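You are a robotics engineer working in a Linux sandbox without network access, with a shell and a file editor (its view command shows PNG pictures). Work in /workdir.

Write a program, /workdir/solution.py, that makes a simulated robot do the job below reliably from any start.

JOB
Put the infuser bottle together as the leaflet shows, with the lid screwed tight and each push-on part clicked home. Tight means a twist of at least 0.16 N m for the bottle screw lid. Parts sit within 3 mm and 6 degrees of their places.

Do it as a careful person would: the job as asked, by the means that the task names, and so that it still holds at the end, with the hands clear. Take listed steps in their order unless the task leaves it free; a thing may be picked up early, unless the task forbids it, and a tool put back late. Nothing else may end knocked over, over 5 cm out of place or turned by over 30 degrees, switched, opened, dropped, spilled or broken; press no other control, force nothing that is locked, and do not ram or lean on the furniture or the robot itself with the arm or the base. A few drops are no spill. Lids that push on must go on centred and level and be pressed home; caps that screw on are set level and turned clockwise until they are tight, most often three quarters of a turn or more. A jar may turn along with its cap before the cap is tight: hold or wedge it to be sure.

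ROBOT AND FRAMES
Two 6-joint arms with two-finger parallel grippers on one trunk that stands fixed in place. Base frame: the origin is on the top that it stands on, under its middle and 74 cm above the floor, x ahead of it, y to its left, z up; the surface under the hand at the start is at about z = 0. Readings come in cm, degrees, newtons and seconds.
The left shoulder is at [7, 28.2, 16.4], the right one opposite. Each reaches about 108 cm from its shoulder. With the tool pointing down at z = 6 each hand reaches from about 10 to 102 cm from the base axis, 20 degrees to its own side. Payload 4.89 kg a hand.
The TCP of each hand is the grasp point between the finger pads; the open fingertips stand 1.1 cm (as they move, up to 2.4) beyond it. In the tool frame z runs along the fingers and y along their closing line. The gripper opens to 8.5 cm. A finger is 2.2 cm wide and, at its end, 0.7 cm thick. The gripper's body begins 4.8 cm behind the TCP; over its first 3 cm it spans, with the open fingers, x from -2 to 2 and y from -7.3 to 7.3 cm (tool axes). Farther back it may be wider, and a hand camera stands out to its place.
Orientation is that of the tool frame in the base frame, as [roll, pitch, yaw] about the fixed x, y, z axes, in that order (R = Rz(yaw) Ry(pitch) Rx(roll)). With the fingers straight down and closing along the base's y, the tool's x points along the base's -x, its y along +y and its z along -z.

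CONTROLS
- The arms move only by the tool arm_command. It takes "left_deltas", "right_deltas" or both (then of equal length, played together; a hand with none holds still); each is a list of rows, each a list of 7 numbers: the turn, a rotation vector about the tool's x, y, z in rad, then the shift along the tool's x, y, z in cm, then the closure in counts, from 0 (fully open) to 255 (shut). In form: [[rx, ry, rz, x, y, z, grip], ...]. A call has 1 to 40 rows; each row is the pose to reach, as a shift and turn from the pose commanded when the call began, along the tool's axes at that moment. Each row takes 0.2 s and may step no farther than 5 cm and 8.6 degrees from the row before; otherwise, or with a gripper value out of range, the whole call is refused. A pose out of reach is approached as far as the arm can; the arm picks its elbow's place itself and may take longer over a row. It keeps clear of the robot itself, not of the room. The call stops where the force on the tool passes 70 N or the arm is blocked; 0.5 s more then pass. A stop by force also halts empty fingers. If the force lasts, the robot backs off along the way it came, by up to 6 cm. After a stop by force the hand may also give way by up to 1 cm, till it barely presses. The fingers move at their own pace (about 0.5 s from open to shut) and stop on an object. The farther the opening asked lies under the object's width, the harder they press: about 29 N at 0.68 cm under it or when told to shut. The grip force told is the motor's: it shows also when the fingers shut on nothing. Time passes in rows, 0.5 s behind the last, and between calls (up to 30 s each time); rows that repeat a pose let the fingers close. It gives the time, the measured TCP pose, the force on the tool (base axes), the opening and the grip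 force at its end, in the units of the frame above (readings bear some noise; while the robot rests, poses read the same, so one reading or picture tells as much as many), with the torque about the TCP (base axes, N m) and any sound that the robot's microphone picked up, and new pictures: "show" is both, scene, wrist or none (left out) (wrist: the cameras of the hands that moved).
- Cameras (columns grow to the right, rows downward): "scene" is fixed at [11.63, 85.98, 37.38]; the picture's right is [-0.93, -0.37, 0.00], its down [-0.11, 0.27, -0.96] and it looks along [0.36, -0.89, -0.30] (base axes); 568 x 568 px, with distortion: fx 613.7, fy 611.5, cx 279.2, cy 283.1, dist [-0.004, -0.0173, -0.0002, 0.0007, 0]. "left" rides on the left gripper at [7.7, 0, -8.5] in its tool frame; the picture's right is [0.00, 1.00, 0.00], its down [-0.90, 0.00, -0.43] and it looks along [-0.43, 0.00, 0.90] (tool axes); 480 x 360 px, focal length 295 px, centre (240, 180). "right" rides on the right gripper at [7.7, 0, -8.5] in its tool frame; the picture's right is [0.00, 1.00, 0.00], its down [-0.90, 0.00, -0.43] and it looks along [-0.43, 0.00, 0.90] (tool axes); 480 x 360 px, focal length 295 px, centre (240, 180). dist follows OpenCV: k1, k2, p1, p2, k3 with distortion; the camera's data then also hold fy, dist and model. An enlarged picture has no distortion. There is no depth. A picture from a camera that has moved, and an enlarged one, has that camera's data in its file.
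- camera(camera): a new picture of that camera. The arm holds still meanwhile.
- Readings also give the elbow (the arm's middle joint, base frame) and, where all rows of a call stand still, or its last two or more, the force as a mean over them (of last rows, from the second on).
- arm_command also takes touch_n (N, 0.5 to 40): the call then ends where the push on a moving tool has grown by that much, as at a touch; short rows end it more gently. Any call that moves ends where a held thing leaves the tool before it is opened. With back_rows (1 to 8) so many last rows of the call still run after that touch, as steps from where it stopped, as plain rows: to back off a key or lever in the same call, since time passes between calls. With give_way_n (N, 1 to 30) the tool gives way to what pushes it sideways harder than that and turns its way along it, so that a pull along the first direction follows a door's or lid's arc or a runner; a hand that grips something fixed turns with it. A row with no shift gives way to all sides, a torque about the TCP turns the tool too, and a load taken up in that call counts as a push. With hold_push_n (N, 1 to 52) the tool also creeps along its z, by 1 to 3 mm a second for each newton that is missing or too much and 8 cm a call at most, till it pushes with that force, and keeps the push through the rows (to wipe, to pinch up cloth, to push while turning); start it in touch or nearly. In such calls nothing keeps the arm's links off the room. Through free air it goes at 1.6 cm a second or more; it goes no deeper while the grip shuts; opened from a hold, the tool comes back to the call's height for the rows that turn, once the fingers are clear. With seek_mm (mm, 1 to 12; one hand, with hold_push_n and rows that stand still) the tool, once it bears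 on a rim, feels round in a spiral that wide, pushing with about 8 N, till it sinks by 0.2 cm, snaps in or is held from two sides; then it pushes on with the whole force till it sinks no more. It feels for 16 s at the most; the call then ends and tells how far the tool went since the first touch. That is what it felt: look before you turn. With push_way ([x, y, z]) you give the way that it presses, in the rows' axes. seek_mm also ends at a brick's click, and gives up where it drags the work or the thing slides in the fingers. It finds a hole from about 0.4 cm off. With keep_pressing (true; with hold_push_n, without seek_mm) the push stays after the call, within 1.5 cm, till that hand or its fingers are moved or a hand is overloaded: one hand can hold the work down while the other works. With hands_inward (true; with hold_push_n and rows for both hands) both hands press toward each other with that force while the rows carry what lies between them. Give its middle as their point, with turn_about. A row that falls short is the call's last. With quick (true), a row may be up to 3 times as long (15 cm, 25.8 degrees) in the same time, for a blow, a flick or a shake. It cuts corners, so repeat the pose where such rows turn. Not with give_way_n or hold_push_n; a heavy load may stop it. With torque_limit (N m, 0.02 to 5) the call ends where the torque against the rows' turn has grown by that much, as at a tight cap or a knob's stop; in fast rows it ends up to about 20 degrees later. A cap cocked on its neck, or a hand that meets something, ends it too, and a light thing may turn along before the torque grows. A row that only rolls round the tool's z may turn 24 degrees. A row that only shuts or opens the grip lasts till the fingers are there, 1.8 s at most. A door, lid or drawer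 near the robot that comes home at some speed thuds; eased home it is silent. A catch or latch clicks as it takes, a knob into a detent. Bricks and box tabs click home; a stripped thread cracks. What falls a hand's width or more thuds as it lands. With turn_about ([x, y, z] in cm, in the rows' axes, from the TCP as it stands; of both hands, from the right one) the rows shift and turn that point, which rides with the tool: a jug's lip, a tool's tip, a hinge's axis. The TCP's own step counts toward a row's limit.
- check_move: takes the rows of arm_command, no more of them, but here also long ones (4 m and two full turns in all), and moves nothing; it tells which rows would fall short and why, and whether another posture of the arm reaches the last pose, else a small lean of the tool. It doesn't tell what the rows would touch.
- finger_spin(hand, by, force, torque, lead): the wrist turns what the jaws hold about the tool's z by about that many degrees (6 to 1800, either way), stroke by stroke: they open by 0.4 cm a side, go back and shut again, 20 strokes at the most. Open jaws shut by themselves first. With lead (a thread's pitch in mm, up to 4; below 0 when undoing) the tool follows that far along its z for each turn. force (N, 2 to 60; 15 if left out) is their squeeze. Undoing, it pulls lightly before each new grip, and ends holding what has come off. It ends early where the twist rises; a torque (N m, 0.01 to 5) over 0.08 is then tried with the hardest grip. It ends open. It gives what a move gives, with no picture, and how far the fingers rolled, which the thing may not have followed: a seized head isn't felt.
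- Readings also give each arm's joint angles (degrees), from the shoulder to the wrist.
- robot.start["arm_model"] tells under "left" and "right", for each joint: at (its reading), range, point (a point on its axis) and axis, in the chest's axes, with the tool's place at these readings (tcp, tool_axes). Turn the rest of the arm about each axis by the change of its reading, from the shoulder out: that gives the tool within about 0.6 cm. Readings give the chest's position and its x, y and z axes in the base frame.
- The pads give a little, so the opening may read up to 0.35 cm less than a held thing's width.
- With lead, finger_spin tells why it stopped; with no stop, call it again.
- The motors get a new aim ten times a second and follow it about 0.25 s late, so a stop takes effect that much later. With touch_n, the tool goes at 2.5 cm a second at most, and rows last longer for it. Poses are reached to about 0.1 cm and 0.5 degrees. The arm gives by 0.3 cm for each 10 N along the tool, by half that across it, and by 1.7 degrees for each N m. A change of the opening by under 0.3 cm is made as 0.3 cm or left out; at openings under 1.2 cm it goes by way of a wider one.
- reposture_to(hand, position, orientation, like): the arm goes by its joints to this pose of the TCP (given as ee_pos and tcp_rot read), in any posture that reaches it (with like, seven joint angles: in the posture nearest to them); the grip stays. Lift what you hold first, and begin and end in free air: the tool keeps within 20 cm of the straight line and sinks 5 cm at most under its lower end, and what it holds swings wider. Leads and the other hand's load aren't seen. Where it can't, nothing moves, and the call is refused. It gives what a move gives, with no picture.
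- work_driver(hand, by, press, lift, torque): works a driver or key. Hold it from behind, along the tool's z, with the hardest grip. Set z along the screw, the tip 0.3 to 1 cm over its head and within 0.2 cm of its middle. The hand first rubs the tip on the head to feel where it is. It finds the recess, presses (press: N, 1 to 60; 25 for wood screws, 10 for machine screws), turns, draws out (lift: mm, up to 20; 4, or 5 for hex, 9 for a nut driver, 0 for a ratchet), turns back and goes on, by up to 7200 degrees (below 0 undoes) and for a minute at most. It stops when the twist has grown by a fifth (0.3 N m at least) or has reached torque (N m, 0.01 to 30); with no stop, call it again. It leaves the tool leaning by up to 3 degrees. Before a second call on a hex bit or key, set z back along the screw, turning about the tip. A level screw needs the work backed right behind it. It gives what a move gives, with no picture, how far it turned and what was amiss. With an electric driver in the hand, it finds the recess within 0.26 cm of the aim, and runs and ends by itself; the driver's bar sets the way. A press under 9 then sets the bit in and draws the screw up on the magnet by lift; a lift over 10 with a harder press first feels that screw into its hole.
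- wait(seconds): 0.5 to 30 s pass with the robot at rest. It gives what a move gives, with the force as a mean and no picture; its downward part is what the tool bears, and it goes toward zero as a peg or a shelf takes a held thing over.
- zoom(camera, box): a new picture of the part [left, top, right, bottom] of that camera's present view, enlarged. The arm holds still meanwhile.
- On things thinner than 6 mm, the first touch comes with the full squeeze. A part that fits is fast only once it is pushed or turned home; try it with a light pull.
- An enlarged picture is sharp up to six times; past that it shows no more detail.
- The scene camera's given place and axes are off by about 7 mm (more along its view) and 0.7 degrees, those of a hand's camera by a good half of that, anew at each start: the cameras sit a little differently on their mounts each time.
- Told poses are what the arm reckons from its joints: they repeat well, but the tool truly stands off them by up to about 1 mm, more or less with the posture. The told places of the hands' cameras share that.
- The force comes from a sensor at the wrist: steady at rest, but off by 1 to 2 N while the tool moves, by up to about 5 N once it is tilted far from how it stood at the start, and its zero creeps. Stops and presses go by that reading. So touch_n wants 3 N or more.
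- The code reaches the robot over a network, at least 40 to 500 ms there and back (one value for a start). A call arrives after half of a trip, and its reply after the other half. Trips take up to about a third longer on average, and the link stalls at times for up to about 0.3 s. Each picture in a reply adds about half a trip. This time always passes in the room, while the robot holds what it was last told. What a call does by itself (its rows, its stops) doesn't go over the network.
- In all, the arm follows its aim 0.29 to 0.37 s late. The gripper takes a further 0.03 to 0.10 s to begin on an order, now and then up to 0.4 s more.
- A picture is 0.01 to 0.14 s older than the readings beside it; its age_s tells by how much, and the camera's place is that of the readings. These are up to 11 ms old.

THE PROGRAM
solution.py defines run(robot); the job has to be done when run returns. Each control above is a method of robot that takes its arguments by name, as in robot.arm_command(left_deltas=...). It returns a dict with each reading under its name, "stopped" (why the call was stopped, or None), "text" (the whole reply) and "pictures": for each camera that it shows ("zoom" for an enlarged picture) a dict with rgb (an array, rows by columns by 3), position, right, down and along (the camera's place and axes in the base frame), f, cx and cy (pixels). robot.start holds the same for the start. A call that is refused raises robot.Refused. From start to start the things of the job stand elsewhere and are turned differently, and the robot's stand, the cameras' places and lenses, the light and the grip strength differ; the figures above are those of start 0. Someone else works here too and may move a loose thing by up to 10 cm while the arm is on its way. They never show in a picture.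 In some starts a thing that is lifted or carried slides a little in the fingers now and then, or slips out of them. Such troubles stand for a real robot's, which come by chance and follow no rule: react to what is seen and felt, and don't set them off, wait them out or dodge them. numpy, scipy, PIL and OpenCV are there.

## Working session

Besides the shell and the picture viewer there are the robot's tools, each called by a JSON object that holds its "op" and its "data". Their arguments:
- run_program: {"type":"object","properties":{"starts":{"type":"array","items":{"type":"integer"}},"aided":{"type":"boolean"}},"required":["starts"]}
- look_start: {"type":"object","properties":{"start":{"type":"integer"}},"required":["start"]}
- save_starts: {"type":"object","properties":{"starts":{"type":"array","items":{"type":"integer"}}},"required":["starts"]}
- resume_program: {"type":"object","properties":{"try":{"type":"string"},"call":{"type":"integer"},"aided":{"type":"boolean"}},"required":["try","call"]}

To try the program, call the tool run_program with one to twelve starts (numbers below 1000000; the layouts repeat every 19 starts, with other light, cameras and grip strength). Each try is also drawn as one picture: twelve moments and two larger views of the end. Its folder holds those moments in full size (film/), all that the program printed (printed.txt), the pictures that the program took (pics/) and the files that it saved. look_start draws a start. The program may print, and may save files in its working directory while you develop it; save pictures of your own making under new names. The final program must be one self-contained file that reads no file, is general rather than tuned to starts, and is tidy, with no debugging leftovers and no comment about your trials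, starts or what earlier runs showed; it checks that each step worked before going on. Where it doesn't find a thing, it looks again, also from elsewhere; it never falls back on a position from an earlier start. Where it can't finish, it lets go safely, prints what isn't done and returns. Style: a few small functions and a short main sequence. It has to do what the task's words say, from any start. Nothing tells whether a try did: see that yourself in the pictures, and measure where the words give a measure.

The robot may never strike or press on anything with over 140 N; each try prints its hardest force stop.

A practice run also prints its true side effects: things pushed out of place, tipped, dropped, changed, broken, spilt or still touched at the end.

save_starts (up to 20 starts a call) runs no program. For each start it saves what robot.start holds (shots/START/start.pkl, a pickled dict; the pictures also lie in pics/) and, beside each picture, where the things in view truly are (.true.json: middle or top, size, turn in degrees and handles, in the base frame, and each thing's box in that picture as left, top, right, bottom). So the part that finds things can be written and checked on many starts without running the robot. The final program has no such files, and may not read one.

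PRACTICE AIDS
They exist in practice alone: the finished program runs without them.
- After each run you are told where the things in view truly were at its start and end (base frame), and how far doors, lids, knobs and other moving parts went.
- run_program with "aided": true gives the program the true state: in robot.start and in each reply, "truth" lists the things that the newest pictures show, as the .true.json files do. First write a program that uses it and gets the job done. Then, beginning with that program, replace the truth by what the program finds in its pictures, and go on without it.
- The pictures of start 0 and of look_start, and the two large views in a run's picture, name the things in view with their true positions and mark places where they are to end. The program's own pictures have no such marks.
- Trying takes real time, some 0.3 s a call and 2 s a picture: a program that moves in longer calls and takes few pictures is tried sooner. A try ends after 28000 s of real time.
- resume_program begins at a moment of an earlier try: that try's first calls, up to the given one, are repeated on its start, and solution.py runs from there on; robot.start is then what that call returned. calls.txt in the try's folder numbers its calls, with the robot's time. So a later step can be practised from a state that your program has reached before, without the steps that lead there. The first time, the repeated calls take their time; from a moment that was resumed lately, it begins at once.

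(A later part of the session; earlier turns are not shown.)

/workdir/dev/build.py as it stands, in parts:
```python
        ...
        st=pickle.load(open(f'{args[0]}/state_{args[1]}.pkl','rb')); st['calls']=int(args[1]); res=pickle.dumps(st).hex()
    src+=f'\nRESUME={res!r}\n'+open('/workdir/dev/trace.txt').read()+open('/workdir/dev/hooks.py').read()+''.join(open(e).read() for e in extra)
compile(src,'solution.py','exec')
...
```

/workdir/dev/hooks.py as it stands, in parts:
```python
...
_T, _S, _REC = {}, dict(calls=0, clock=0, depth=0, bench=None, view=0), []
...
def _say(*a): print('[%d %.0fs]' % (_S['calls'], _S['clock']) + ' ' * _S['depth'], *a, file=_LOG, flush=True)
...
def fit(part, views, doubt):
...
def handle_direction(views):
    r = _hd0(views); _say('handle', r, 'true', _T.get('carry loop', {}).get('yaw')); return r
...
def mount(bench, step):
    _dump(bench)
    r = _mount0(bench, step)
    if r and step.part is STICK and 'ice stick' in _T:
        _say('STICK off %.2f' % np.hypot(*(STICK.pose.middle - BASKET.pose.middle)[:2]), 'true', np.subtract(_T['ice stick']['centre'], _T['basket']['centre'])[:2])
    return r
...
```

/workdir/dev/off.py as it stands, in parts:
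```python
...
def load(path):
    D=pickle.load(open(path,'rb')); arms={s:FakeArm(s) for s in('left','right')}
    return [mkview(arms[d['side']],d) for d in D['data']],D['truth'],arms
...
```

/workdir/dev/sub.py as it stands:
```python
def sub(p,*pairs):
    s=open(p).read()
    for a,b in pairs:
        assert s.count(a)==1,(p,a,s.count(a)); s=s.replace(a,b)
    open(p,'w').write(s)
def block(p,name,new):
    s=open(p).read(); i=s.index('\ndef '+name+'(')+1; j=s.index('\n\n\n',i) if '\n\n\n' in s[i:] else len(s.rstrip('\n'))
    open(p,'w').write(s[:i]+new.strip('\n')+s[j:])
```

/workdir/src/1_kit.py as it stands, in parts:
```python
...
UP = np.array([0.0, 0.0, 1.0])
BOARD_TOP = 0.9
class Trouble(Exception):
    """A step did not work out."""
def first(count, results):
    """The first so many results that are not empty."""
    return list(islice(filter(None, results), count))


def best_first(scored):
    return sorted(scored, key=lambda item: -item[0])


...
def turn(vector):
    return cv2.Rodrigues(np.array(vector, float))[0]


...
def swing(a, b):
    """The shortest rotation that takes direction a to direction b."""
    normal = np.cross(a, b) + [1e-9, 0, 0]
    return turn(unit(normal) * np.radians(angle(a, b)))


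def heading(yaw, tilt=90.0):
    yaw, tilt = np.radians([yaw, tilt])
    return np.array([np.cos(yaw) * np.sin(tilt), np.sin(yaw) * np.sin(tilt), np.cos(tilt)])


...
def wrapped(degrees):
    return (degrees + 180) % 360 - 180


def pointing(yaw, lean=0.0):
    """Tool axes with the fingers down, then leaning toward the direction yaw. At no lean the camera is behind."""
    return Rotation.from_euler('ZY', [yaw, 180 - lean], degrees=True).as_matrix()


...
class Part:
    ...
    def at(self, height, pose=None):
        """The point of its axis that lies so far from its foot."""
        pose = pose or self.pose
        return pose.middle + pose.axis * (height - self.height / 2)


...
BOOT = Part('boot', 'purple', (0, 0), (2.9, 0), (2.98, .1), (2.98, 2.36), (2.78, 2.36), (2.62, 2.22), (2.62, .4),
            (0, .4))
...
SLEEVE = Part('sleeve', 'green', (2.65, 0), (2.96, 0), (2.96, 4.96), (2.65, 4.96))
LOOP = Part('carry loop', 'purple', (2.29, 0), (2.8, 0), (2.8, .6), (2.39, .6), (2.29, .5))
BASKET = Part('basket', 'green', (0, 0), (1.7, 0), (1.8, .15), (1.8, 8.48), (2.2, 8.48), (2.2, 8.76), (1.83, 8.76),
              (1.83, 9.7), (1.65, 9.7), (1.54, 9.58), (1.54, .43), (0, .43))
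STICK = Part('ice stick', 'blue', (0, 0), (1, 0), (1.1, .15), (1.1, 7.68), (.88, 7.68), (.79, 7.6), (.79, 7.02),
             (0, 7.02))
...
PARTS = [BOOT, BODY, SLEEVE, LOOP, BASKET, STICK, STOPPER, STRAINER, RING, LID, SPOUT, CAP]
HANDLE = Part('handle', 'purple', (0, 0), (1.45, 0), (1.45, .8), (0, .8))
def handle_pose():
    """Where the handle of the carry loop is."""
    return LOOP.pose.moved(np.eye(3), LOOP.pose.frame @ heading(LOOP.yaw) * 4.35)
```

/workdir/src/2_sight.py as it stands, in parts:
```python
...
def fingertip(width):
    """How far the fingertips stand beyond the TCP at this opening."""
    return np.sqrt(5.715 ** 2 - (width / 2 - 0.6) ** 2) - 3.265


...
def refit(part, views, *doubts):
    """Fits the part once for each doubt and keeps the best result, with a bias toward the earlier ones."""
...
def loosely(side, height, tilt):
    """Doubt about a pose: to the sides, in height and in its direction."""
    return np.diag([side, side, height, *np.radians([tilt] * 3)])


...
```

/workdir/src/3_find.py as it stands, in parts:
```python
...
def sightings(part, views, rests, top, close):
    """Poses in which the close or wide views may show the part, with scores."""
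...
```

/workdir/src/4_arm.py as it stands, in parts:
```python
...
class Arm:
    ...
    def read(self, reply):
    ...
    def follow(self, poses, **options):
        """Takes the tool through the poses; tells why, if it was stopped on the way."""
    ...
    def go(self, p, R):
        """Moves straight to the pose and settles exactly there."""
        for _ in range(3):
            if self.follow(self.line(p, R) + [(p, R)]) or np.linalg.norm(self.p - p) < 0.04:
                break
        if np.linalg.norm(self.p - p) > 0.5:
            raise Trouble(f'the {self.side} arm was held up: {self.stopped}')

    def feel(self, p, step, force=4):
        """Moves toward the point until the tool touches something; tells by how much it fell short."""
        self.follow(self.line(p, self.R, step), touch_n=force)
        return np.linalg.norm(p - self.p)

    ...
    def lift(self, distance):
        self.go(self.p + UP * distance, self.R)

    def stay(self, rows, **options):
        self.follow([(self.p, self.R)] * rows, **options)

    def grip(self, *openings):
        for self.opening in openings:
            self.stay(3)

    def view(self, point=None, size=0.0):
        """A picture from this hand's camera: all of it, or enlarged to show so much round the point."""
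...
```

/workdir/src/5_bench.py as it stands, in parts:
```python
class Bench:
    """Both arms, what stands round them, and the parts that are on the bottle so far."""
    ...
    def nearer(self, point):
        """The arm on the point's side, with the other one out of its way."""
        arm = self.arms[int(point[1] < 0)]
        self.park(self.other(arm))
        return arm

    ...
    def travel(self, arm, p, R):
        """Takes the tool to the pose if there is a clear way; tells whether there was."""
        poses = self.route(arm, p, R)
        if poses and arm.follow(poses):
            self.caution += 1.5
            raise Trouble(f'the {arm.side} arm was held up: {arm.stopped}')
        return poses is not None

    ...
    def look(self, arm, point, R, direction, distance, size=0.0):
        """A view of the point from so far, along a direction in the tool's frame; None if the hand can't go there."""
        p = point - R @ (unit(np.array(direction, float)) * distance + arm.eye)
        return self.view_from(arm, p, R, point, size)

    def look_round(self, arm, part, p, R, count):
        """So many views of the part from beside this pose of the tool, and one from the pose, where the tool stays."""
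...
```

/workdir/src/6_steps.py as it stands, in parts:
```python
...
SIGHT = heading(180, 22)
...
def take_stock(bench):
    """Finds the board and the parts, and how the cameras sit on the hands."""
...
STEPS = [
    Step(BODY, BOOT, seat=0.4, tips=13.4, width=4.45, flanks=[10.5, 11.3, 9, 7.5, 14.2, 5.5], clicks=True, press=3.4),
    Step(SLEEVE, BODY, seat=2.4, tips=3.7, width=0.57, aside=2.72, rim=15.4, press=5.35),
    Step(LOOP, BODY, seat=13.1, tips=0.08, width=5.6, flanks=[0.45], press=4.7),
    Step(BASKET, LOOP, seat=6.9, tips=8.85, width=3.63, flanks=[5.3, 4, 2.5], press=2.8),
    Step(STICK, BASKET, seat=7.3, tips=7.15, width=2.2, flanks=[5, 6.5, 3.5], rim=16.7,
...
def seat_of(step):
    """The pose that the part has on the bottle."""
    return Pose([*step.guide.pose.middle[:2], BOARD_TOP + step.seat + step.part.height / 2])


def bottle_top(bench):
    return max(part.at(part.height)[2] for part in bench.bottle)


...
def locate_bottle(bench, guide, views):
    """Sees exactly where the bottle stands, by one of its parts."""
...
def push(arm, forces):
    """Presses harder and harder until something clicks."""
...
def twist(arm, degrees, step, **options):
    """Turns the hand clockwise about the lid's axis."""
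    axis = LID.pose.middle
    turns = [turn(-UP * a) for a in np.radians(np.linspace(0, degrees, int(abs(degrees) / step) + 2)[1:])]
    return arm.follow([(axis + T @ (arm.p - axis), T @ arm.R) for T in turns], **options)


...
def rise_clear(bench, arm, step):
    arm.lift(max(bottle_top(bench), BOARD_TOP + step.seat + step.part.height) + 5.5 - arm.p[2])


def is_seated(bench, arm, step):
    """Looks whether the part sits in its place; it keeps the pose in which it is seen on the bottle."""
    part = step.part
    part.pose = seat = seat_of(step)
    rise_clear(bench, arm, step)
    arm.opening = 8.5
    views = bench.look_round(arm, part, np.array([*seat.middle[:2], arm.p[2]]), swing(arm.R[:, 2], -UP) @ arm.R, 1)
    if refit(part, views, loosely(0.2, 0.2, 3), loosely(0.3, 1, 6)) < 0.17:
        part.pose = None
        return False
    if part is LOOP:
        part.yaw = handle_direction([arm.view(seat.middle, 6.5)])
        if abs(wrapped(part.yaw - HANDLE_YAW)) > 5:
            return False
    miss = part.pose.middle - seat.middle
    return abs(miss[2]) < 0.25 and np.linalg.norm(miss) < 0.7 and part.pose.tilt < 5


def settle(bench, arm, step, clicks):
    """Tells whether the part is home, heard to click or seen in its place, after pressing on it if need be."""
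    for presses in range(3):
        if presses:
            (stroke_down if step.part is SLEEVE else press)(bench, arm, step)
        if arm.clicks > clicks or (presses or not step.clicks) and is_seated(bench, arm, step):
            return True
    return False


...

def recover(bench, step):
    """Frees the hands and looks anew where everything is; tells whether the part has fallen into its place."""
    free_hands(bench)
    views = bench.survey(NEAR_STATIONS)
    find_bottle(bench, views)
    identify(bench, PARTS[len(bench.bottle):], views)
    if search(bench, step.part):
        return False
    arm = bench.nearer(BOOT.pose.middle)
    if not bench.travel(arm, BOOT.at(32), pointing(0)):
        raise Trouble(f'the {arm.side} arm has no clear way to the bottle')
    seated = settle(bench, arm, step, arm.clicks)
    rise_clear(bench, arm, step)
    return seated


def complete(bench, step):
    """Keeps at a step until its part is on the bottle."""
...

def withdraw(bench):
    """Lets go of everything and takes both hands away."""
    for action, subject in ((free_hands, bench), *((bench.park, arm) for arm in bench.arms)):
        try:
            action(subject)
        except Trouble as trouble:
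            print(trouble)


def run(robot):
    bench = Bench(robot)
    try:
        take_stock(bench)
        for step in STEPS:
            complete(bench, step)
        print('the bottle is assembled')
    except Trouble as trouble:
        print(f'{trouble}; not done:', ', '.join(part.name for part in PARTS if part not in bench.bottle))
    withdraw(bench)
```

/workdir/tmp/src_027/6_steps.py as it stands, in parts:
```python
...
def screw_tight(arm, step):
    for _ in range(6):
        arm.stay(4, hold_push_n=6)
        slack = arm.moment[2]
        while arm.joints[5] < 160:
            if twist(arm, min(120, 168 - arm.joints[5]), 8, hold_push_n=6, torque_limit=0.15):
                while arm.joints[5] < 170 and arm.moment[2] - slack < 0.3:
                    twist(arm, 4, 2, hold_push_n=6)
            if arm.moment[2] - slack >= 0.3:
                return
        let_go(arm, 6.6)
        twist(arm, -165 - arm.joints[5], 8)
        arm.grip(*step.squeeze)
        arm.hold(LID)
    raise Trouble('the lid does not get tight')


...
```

```bash
cd /workdir
python - <<'E'
exec(open('dev/sub.py').read())
p='src/6_steps.py'
block(p,'press','''
def touch_top(arm, step, aside=0.0):
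    """Sets the fingertips on the part's top; tells whether it is there."""
    top = step.part.at(step.part.height, seat_of(step)) + UP * fingertip(step.press) + aside
    R = swing(arm.R[:, 2], -UP) @ arm.R
    arm.go(np.array([*arm.p[:2], max(top[2] + 3, arm.p[2])]), arm.R)
    arm.grip(step.press)
    arm.go(np.array([*top[:2], arm.p[2]]), R)
    return arm.feel(top - UP * 0.5, 0.15) > 0.1


def press(bench, arm, step):
    if touch_top(arm, step):
        push(arm, (14, 22, 30, 36) if step.clicks else (8,))


def centre_stick(bench, arm, step):
    """Shifts the ice stick to the middle of the basket, twisting it to and fro so that it slides and doesn't tip."""
    shift = (BASKET.pose.middle - (STICK.pose or BASKET.pose).middle) * [1, 1, 0]
    if touch_top(arm, step, -shift / 2):
        arm.stay(4, hold_push_n=4)
        axis = UP * (1 if arm.roll > 0 else -1)
        arm.follow([(arm.p + shift * k, turn(axis * (1.5 - abs(3 * k - 1.5))) @ arm.R)
                    for k in np.linspace(0, 1, 25)[1:]], hold_push_n=4)
''')
block(p,'is_seated','''
def is_seated(bench, arm, step):
    """Looks whether the part sits in its place; it keeps the pose in which it is seen on the bottle."""
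    part = step.part
    part.pose = seat = seat_of(step)
    rise_clear(bench, arm, step)
    arm.opening = 8.5
    views = bench.look_round(arm, part, np.array([*seat.middle[:2], arm.p[2]]), swing(arm.R[:, 2], -UP) @ arm.R, 1)
    if refit(part, views, loosely(0.2, 0.2, 3), loosely(0.3, 1, 6)) < 0.17:
        part.pose = None
        return False
    if part is LOOP:
        part.yaw = handle_direction([arm.view(seat.middle, 6.5)])
    miss = part.pose.middle - seat.middle
    if part is STICK and abs(miss[2]) < 0.4:
        return stick_is_centred(bench, step, views)
    return abs(miss[2]) < 0.25 and np.linalg.norm(miss) < 0.7 and part.pose.tilt < 5


def stick_is_centred(bench, step, views):
    locate_bottle(bench, BASKET, views)
    STICK.pose = seat = seat_of(step)
    for doubt in (0.2, 0.06):
        fit(STICK, views, loosely(doubt, 0.05, 0))
    return np.linalg.norm((STICK.pose.middle - seat.middle)[:2]) < 0.2
''')
sub(p,("""            (stroke_down if step.part is SLEEVE else press)(bench, arm, step)""","""            {SLEEVE: stroke_down, STICK: centre_stick}.get(step.part, press)(bench, arm, step)"""),
("def recover(bench, step):",'''def lies_on_bottle(bench, arm, step):
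    """Looks whether the part has come to rest on top of the bottle, askew or beside its place."""
    part, seat, rise = step.part, seat_of(step), bottle_top(bench) - BOARD_TOP
    views = first(2, (bench.look(arm, BOOT.at(rise + 1), pointing(yaw), SIGHT, 24, part.size + 3)
                      for yaw in (90, -90, 0, 45, -45)))
    rests = [*((tilt, height + rise) for tilt, height in part.rests), (0, seat.middle[2] - BOARD_TOP)]
    part.pose = best_first([(0.15, seat), *sightings(part, views, rests, bench.top, True)])[0][1]
    return part.pose.tilt > 15 or np.linalg.norm((part.pose.middle - seat.middle)[:2]) > 0.6


def recover(bench, step):'''),
("""    arm = bench.nearer(BOOT.pose.middle)
    if not bench.travel""","""    arm = bench.nearer(BOOT.pose.middle)
    if lies_on_bottle(bench, arm, step):
        return False
    if not bench.travel"""),
("def withdraw(bench):",'''def align_handle(bench):
    """Looks which way the carry loop's handle stands, and leads it back between the fingers if it has turned."""
    for _ in range(4):
        arm = bench.nearer(handle_pose().middle)
        arm.opening = 8.5
        views = first(2, (bench.look(arm, handle_pose().middle, pointing(yaw), heading(180, 12), 30, 6.5)
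                          for yaw in (0, 90, -90, 45, -45)))
        LOOP.yaw = handle_direction(views) if views else LOOP.yaw
        amiss = wrapped(LOOP.yaw - HANDLE_YAW)
        if abs(amiss) < 3.5:
            return
        arm.opening, R = 4.2, pointing(LOOP.yaw + 180)
        p = handle_pose().middle + heading(LOOP.yaw) * 0.5 + UP * (fingertip(2.7) - 0.3)
        if bench.travel(arm, p + UP * 10, R):
            if arm.feel(p, 0.4) < 0.3:
                arm.grip(2.7)
                twist(arm, amiss + np.sign(amiss), 3)
                arm.grip(4.2)
            arm.lift(10)
    raise Trouble('the handle of the carry loop does not stand as the leaflet shows')


def withdraw(bench):'''),
("""        print('the bottle is assembled')
    except Trouble as trouble:
        print(f'{trouble}; not done:', ', '.join(part.name for part in PARTS if part not in bench.bottle))
""","""        align_handle(bench)
        print('the bottle is assembled')
    except Trouble as trouble:
        print(f'{trouble}; not fitted:', ', '.join(part.name for part in PARTS if part not in bench.bottle) or 'none')
"""))
sub('dev/hooks.py',("'true', np.subtract(_T['ice stick']['centre'], _T['basket']['centre'])[:2])","'true', np.subtract(_T['ice stick']['centre'], _T['basket']['centre'])[:2])"),
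("    if r and step.part is STICK and 'ice stick' in _T:","    if r and step.part is STICK and 'ice stick' not in _T: _say('STICK off %.2f' % np.hypot(*(STICK.pose.middle - BASKET.pose.middle)[:2]))\n    if r and step.part is STICK and 'ice stick' in _T:"))
E
echo "TRACE='search approach pick put_down carry_over lower press stroke_down centre_stick hold_bottle screw_tight recover align_handle'
QUIET='identify plan_grasp is_seated mount check_load lies_on_bottle'" > dev/trace.txt
cat > dev/x_handle.py <<'E'

def _run0(robot):
    global HANDLE_YAW
    bench = Bench(robot); take_stock(bench)
    for step in STEPS: complete(bench, step)
    for HANDLE_YAW in (-90, -115, -80, -90):
        try: align_handle(bench)
        except Trouble as e: print(e)
        print(HANDLE_YAW, LOOP.yaw, {k: (_T[k]['centre'], _T[k]['yaw']) for k in ('carry loop', 'boot', 'lid')})
    withdraw(bench)
E
python dev/lint.py; ls runs/035_start42/state*|tr '\n' ' '; grep "> approach cap" runs/035_start42/log.txt
```

```text
unused globals set()
unused attrs set()
1521 lines
runs/035_start42/state_1005.pkl runs/035_start42/state_106.pkl runs/035_start42/state_1082.pkl runs/035_start42/state_1146.pkl runs/035_start42/state_1185.pkl runs/035_start42/state_165.pkl runs/035_start42/state_309.pkl runs/035_start42/state_361.pkl runs/035_start42/state_405.pkl runs/035_start42/state_474.pkl runs/035_start42/state_517.pkl runs/035_start42/state_565.pkl runs/035_start42/state_635.pkl runs/035_start42/state_693.pkl runs/035_start42/state_70.pkl runs/035_start42/state_756.pkl runs/035_start42/state_788.pkl runs/035_start42/state_853.pkl runs/035_start42/state_897.pkl runs/035_start42/state_971.pkl [1185 2266s]  > approach cap
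```

```bash
cd /workdir; python - <<'E'
exec(open('dev/sub.py').read())
sub('src/6_steps.py',("    for _ in range(4):\n        arm = bench.nearer(handle_pose()","    for _ in range(6):\n        arm = bench.nearer(handle_pose()"),
("                twist(arm, amiss + np.sign(amiss), 3)\n","                twist(arm, np.clip(amiss + np.sign(amiss), -45, 45), 3)\n"))
E
grep "> approach cap" runs/034_start35/log.txt; n=$(grep "> approach cap" runs/034_start35/log.txt | sed 's/^\[\([0-9]*\).*/\1/'); python dev/build.py runs/034_start35 $n dev/x_handle.py
```

```text
[538 907s]  > approach cap
1660 lines
```

{"op": "resume_program", "data": {"try": "034_start35", "call": 538, "aided": true}}

```text
start 35: the program ran to its end; ended at 1096 s after 104 calls; force stops 0; side effects: none; picture: runs/038_start35/film.png
truly, at the start (base frame, cm): grip sleeve middle [32.0, 6.5, 3.4], turned -166.0 degrees; carry loop middle [29.0, 17.2, 2.0], turned -90.0 degrees; infuser basket middle [32.5, 25.6, 5.8], turned 162.0 degrees; ice stick middle [47.0, -21.8, 4.8], turned 49.0 degrees; seal ring middle [29.0, -23.0, 2.0], turned -90.0 degrees; bottle body middle [46.0, 10.0, 8.4], turned -90.0 degrees; ice stick stopper middle [40.6, -48.5, 1.9], turned -151.0 degrees; strainer middle [37.5, -23.0, 2.6], turned -90.0 degrees; bottle screw lid middle [44.4, -32.8, 3.3], turned -72.0 degrees; drinking spout middle [19.6, -22.5, 1.4], turned 73.0 degrees; spout cap middle [47.5, -4.9, 2.1], turned -50.0 degrees; bottle leaflet middle [64.8, -12.7, 13.3], turned -90.0 degrees; purple stock tumbler middle [68.0, -57.5, 4.5], turned 90.0 degrees; bottle work board middle [37.5, -11.0, 1.1], turned -90.0 degrees; bottle boot middle [33.5, -11.0, 2.1], turned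 -90.0 degrees; red stock tumbler middle [67.5, -66.0, 4.5], turned 90.0 degrees
truly, at the end (base frame, cm): grip sleeve middle [33.7, -10.9, 5.8], turned 177.0 degrees; carry loop middle [33.5, -12.3, 14.4], turned -93.0 degrees; infuser basket middle [33.7, -10.9, 12.7], turned 114.0 degrees; ice stick middle [33.6, -11.0, 12.1], turned 53.0 degrees; bottle body middle [33.7, -10.9, 8.8], turned -123.0 degrees; strainer middle [33.7, -10.9, 17.9], turned -78.0 degrees; bottle screw lid middle [33.7, -10.9, 17.2], turned 136.0 degrees; drinking spout middle [33.7, -10.9, 20.3], turned 70.0 degrees; spout cap middle [33.7, -10.9, 21.0], turned -51.0 degrees; blue stock tumbler middle [58.5, 42.5, 4.5], turned 90.0 degrees; green stock tumbler middle [67.0, 44.0, 4.5], turned 90.0 degrees; yellow stock tumbler middle [68.5, 35.5, 4.5], turned 90.0 degrees; purple stock tumbler middle [68.0, -57.5, 4.5], turned 90.0 degrees; bottle leaflet middle [64.8, -12.7, 13.3], turned -90.0 degrees; red stock tumbler middle [67.5, -66.0, 4.5], turned 90.0 degrees; bottle boot middle [33.7, -10.9, 2.1], turned -93.0 degrees
-90 -90.5 {'carry loop': ([33.5, -12.4, 14.4], -93.0), 'boot': ([33.7, -10.9, 2.1], -93.0), 'lid': ([33.7, -10.9, 17.2], 136.0)}
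-115 -114.5 {'carry loop': ([33.0, -12.2, 14.4], -116.0), 'boot': ([33.7, -10.9, 2.1], -93.0), 'lid': ([33.7, -10.9, 17.2], 136.0)}
-80 -78.5 {'carry loop': ([33.8, -12.3, 14.4], -82.0), 'boot': ([33.7, -10.9, 2.1], -93.0), 'lid': ([33.7, -10.9, 17.2], 136.0)}
-90 -90.5 {'carry loop': ([33.5, -12.3, 14.4], -93.0), 'boot': ([33.7, -10.9, 2.1], -93.0), 'lid': ([33.7, -10.9, 17.2], 136.0)}
```

```bash
cd /workdir; grep -v "check:\|'grip': 8.5\|cand\|fit approach" runs/038_start35/log.txt | tail -42 | cut -c1-190
```

```text
[538 0s]  > approach cap
[540 0s]   = plan_grasp cap [47.51 -4.85  2.12] tilt 3.8 -> ('right', (45, 0, np.float64(1.14)), 'w 2.30')
[546 915s]  > pick cap right
[550 922s]     r {'touch_n': 4} p [47.43 -4.79  4.54] tip 2.20 w 3.48 F [0.6, -0.3, 0.9] Mz 0.01 j6 -17.4  
[552 926s]     r {'grip': 1.3, 'gf': 29.0} p [47.43 -4.79  4.63] tip 2.21 w 2.28 F [0.6, -0.2, 0.1] Mz 0.02 j6 -17.1  
[553 927s]  > carry_over cap right
[562 936s]   fit locate_bottle spout [2, 3, 4] score 0.59 moved [-0.07 -0.1   0.05] [ 33.61 -10.87  20.3 ] tilt 0.0 err [-0.09  0.03 -0.  ] true tilt 0
[562 936s]   fit locate_bottle spout [2, 3, 4] score 0.59 moved [-0.07 -0.1   0.05] [ 33.61 -10.87  20.3 ] tilt 0.0 err [-0.09  0.03 -0.  ] true tilt 0
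[562 936s]   fit locate_bottle spout [2, 3, 4] score 0.59 moved [-0.   -0.    0.02] [ 33.61 -10.87  20.31] tilt 0.0 err [-0.09  0.03  0.01] true tilt 0
[563 936s]    fit check_load cap [5] score 0.64 moved [0.   0.07 0.02] [ 33.7  -10.67  24.96] tilt 0.4 err [-0.    0.13 -0.04] true tilt 0
[563 936s]    fit check_load cap [5] score 0.63 moved [-0.    0.07  0.03] [ 33.69 -10.67  24.97] tilt 0.4 err [-0.01  0.13 -0.03] true tilt 0
[563 936s]    fit check_load cap [5] score 0.66 moved [ 0.02  0.1  -0.03] [ 33.72 -10.64  24.91] tilt 0.2 err [ 0.02  0.16 -0.09] true tilt 0
[563 936s]   = check_load cap [ 33.69 -10.74  24.94] tilt 0.2 err [-0.01  0.06 -0.06] true tilt 0 -> 
[564 939s]  > lower cap right
[566 946s]     r {'touch_n': 4} p [ 33.63 -10.82  23.67] tip 21.25 w 2.28 F [1.0, -0.8, 1.4] Mz 0.02 j6 -15.6 stopped in row 20 (right hand): the force on the tool change 
[567 949s]    r {'hold_push_n': 14} p [ 33.65 -10.8   23.5 ] tip 21.08 w 2.28 F [1.0, -0.8, 12.5] Mz 0.02 j6 -15.5  snap
[568 951s]    r {'grip': 3.1, 'gf': 0.1} p [ 33.63 -10.81  23.53] tip 21.16 w 3.07 F [0.8, -0.1, 0.2] Mz 0.01 j6 -15.5  
[571 956s] = mount cap [ 33.68 -10.81  20.91] tilt 0.3 err [-0.02 -0.01 -4.09] true tilt 0 -> True
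[571 956s] > align_handle
[577 964s]  handle -90.5 true -93.0
[577 964s] > align_handle
[583 975s]  handle -90.5 true -93.0
[586 985s]    r {'touch_n': 4} p [ 33.49 -15.97  16.43] tip 14.18 w 4.2 F [0.7, 0.1, 0.3] Mz 0.02 j6 -66.7  
[587 987s]    r {'grip': 2.7, 'gf': 0.1} p [ 33.48 -15.98  16.43] tip 14.03 w 2.71 F [0.7, 0.2, 0.5] Mz 0.02 j6 -66.7  
[589 992s]    r {'grip': 4.2, 'gf': 0.0} p [ 31.35 -15.54  16.4 ] tip 14.15 w 4.2 F [0.3, 0.2, 0.0] Mz 0.01 j6 -39.4  
[598 1006s]  handle -114.5 true -116.0
[598 1006s] > align_handle
[604 1017s]  handle -114.5 true -116.0
[607 1027s]    r {'touch_n': 4} p [ 31.41 -15.55  16.38] tip 14.14 w 4.25 F [0.6, -0.2, 0.5] Mz 0.02 j6 -40.7  
[608 1029s]    r {'grip': 2.7, 'gf': 0.0} p [ 31.41 -15.55  16.38] tip 13.98 w 2.76 F [0.5, -0.1, 0.5] Mz 0.0 j6 -40.7  
[610 1034s]    r {'grip': 4.2, 'gf': 0.2} p [ 34.45 -15.95  16.37] tip 14.13 w 4.25 F [0.4, 0.3, 0.4] Mz 0.01 j6 -78.6  
[619 1050s]  handle -78.5 true -82.0
[619 1050s] > align_handle
[625 1060s]  handle -78.5 true -82.0
[628 1069s]    r {'touch_n': 4} p [ 34.42 -15.91  16.43] tip 14.18 w 4.2 F [1.0, -0.1, 0.4] Mz 0.03 j6 -79.3  
[629 1071s]    r {'grip': 2.7, 'gf': 0.0} p [ 34.41 -15.91  16.43] tip 14.03 w 2.69 F [0.7, -0.1, 0.4] Mz 0.02 j6 -79.3  
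[631 1075s]    r {'grip': 4.2, 'gf': 0.0} p [ 33.32 -15.9   16.41] tip 14.16 w 4.2 F [1.0, -0.2, 0.7] Mz 0.02 j6 -66.2  
[640 1090s]  handle -90.5 true -93.0
[642 1096s] END cpu 5
```

```bash
cd /workdir; ls runs/038_start35/pics | tail -12; python - <<'E'
import pickle,glob
st=pickle.load(open('runs/034_start35/state_538.pkl','rb')); print({k:v[0].round(2) for k,v in st['poses'].items()})
import cv2,numpy as np
f=sorted(glob.glob('runs/038_start35/pics/*.png'))[-4:]
cv2.imwrite('tmp/a.png',np.hstack([cv2.imread(x)[::-1,::-1] for x in f[-2:]]))
E
```

```text
669_zoom.json
669_zoom.png
672_zoom.json
672_zoom.png
675_zoom.json
675_zoom.png
678_zoom.json
678_zoom.png
690_zoom.json
690_zoom.png
693_zoom.json
693_zoom.png
{'boot': array([ 33.31, -10.8 ,   2.08]), 'body': array([ 33.5 , -11.01,   8.8 ]), 'sleeve': array([ 33.53, -11.02,   5.78]), 'carry loop': array([ 33.5 , -11.03,  14.3 ]), 'basket': array([ 33.53, -11.02,  12.65]), 'ice stick': array([ 33.38, -11.13,  12.04]), 'stopper': array([ 33.45, -11.19,  16.36]), 'strainer': array([ 33.64, -10.96,  17.86]), 'seal ring': array([ 33.68, -11.02,  16.83]), 'lid': array([ 33.61, -10.91,  17.14]), 'spout': array([ 33.68, -10.77,  20.24]), 'cap': array([47.51, -4.85,  2.12])}
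```

View /workdir/tmp/a.png

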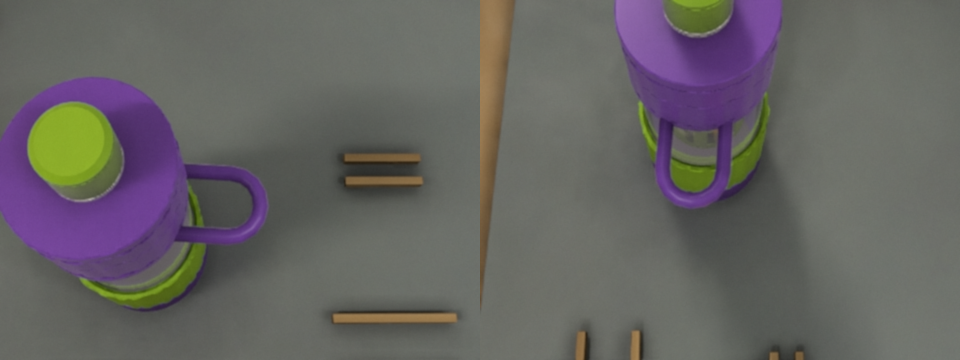

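```bash
cd /workdir; ls; ls runs | tail -20; wc -l src/*.py
```

```text
dev
pics
runs
shots
solution.py
src
start0
tmp
034_start32
034_start34
034_start35
034_start36
034_start6
035_start39
035_start40
035_start41
035_start42
035_start43
035_start44
035_start45
035_start48
035_start49
035_start51
035_start54
035_start56
036_start41
037_start41
038_start35
  176 src/1_kit.py
  212 src/2_sight.py
  124 src/3_find.py
  181 src/4_arm.py
  115 src/5_bench.py
  713 src/6_steps.py
 1521 total
```

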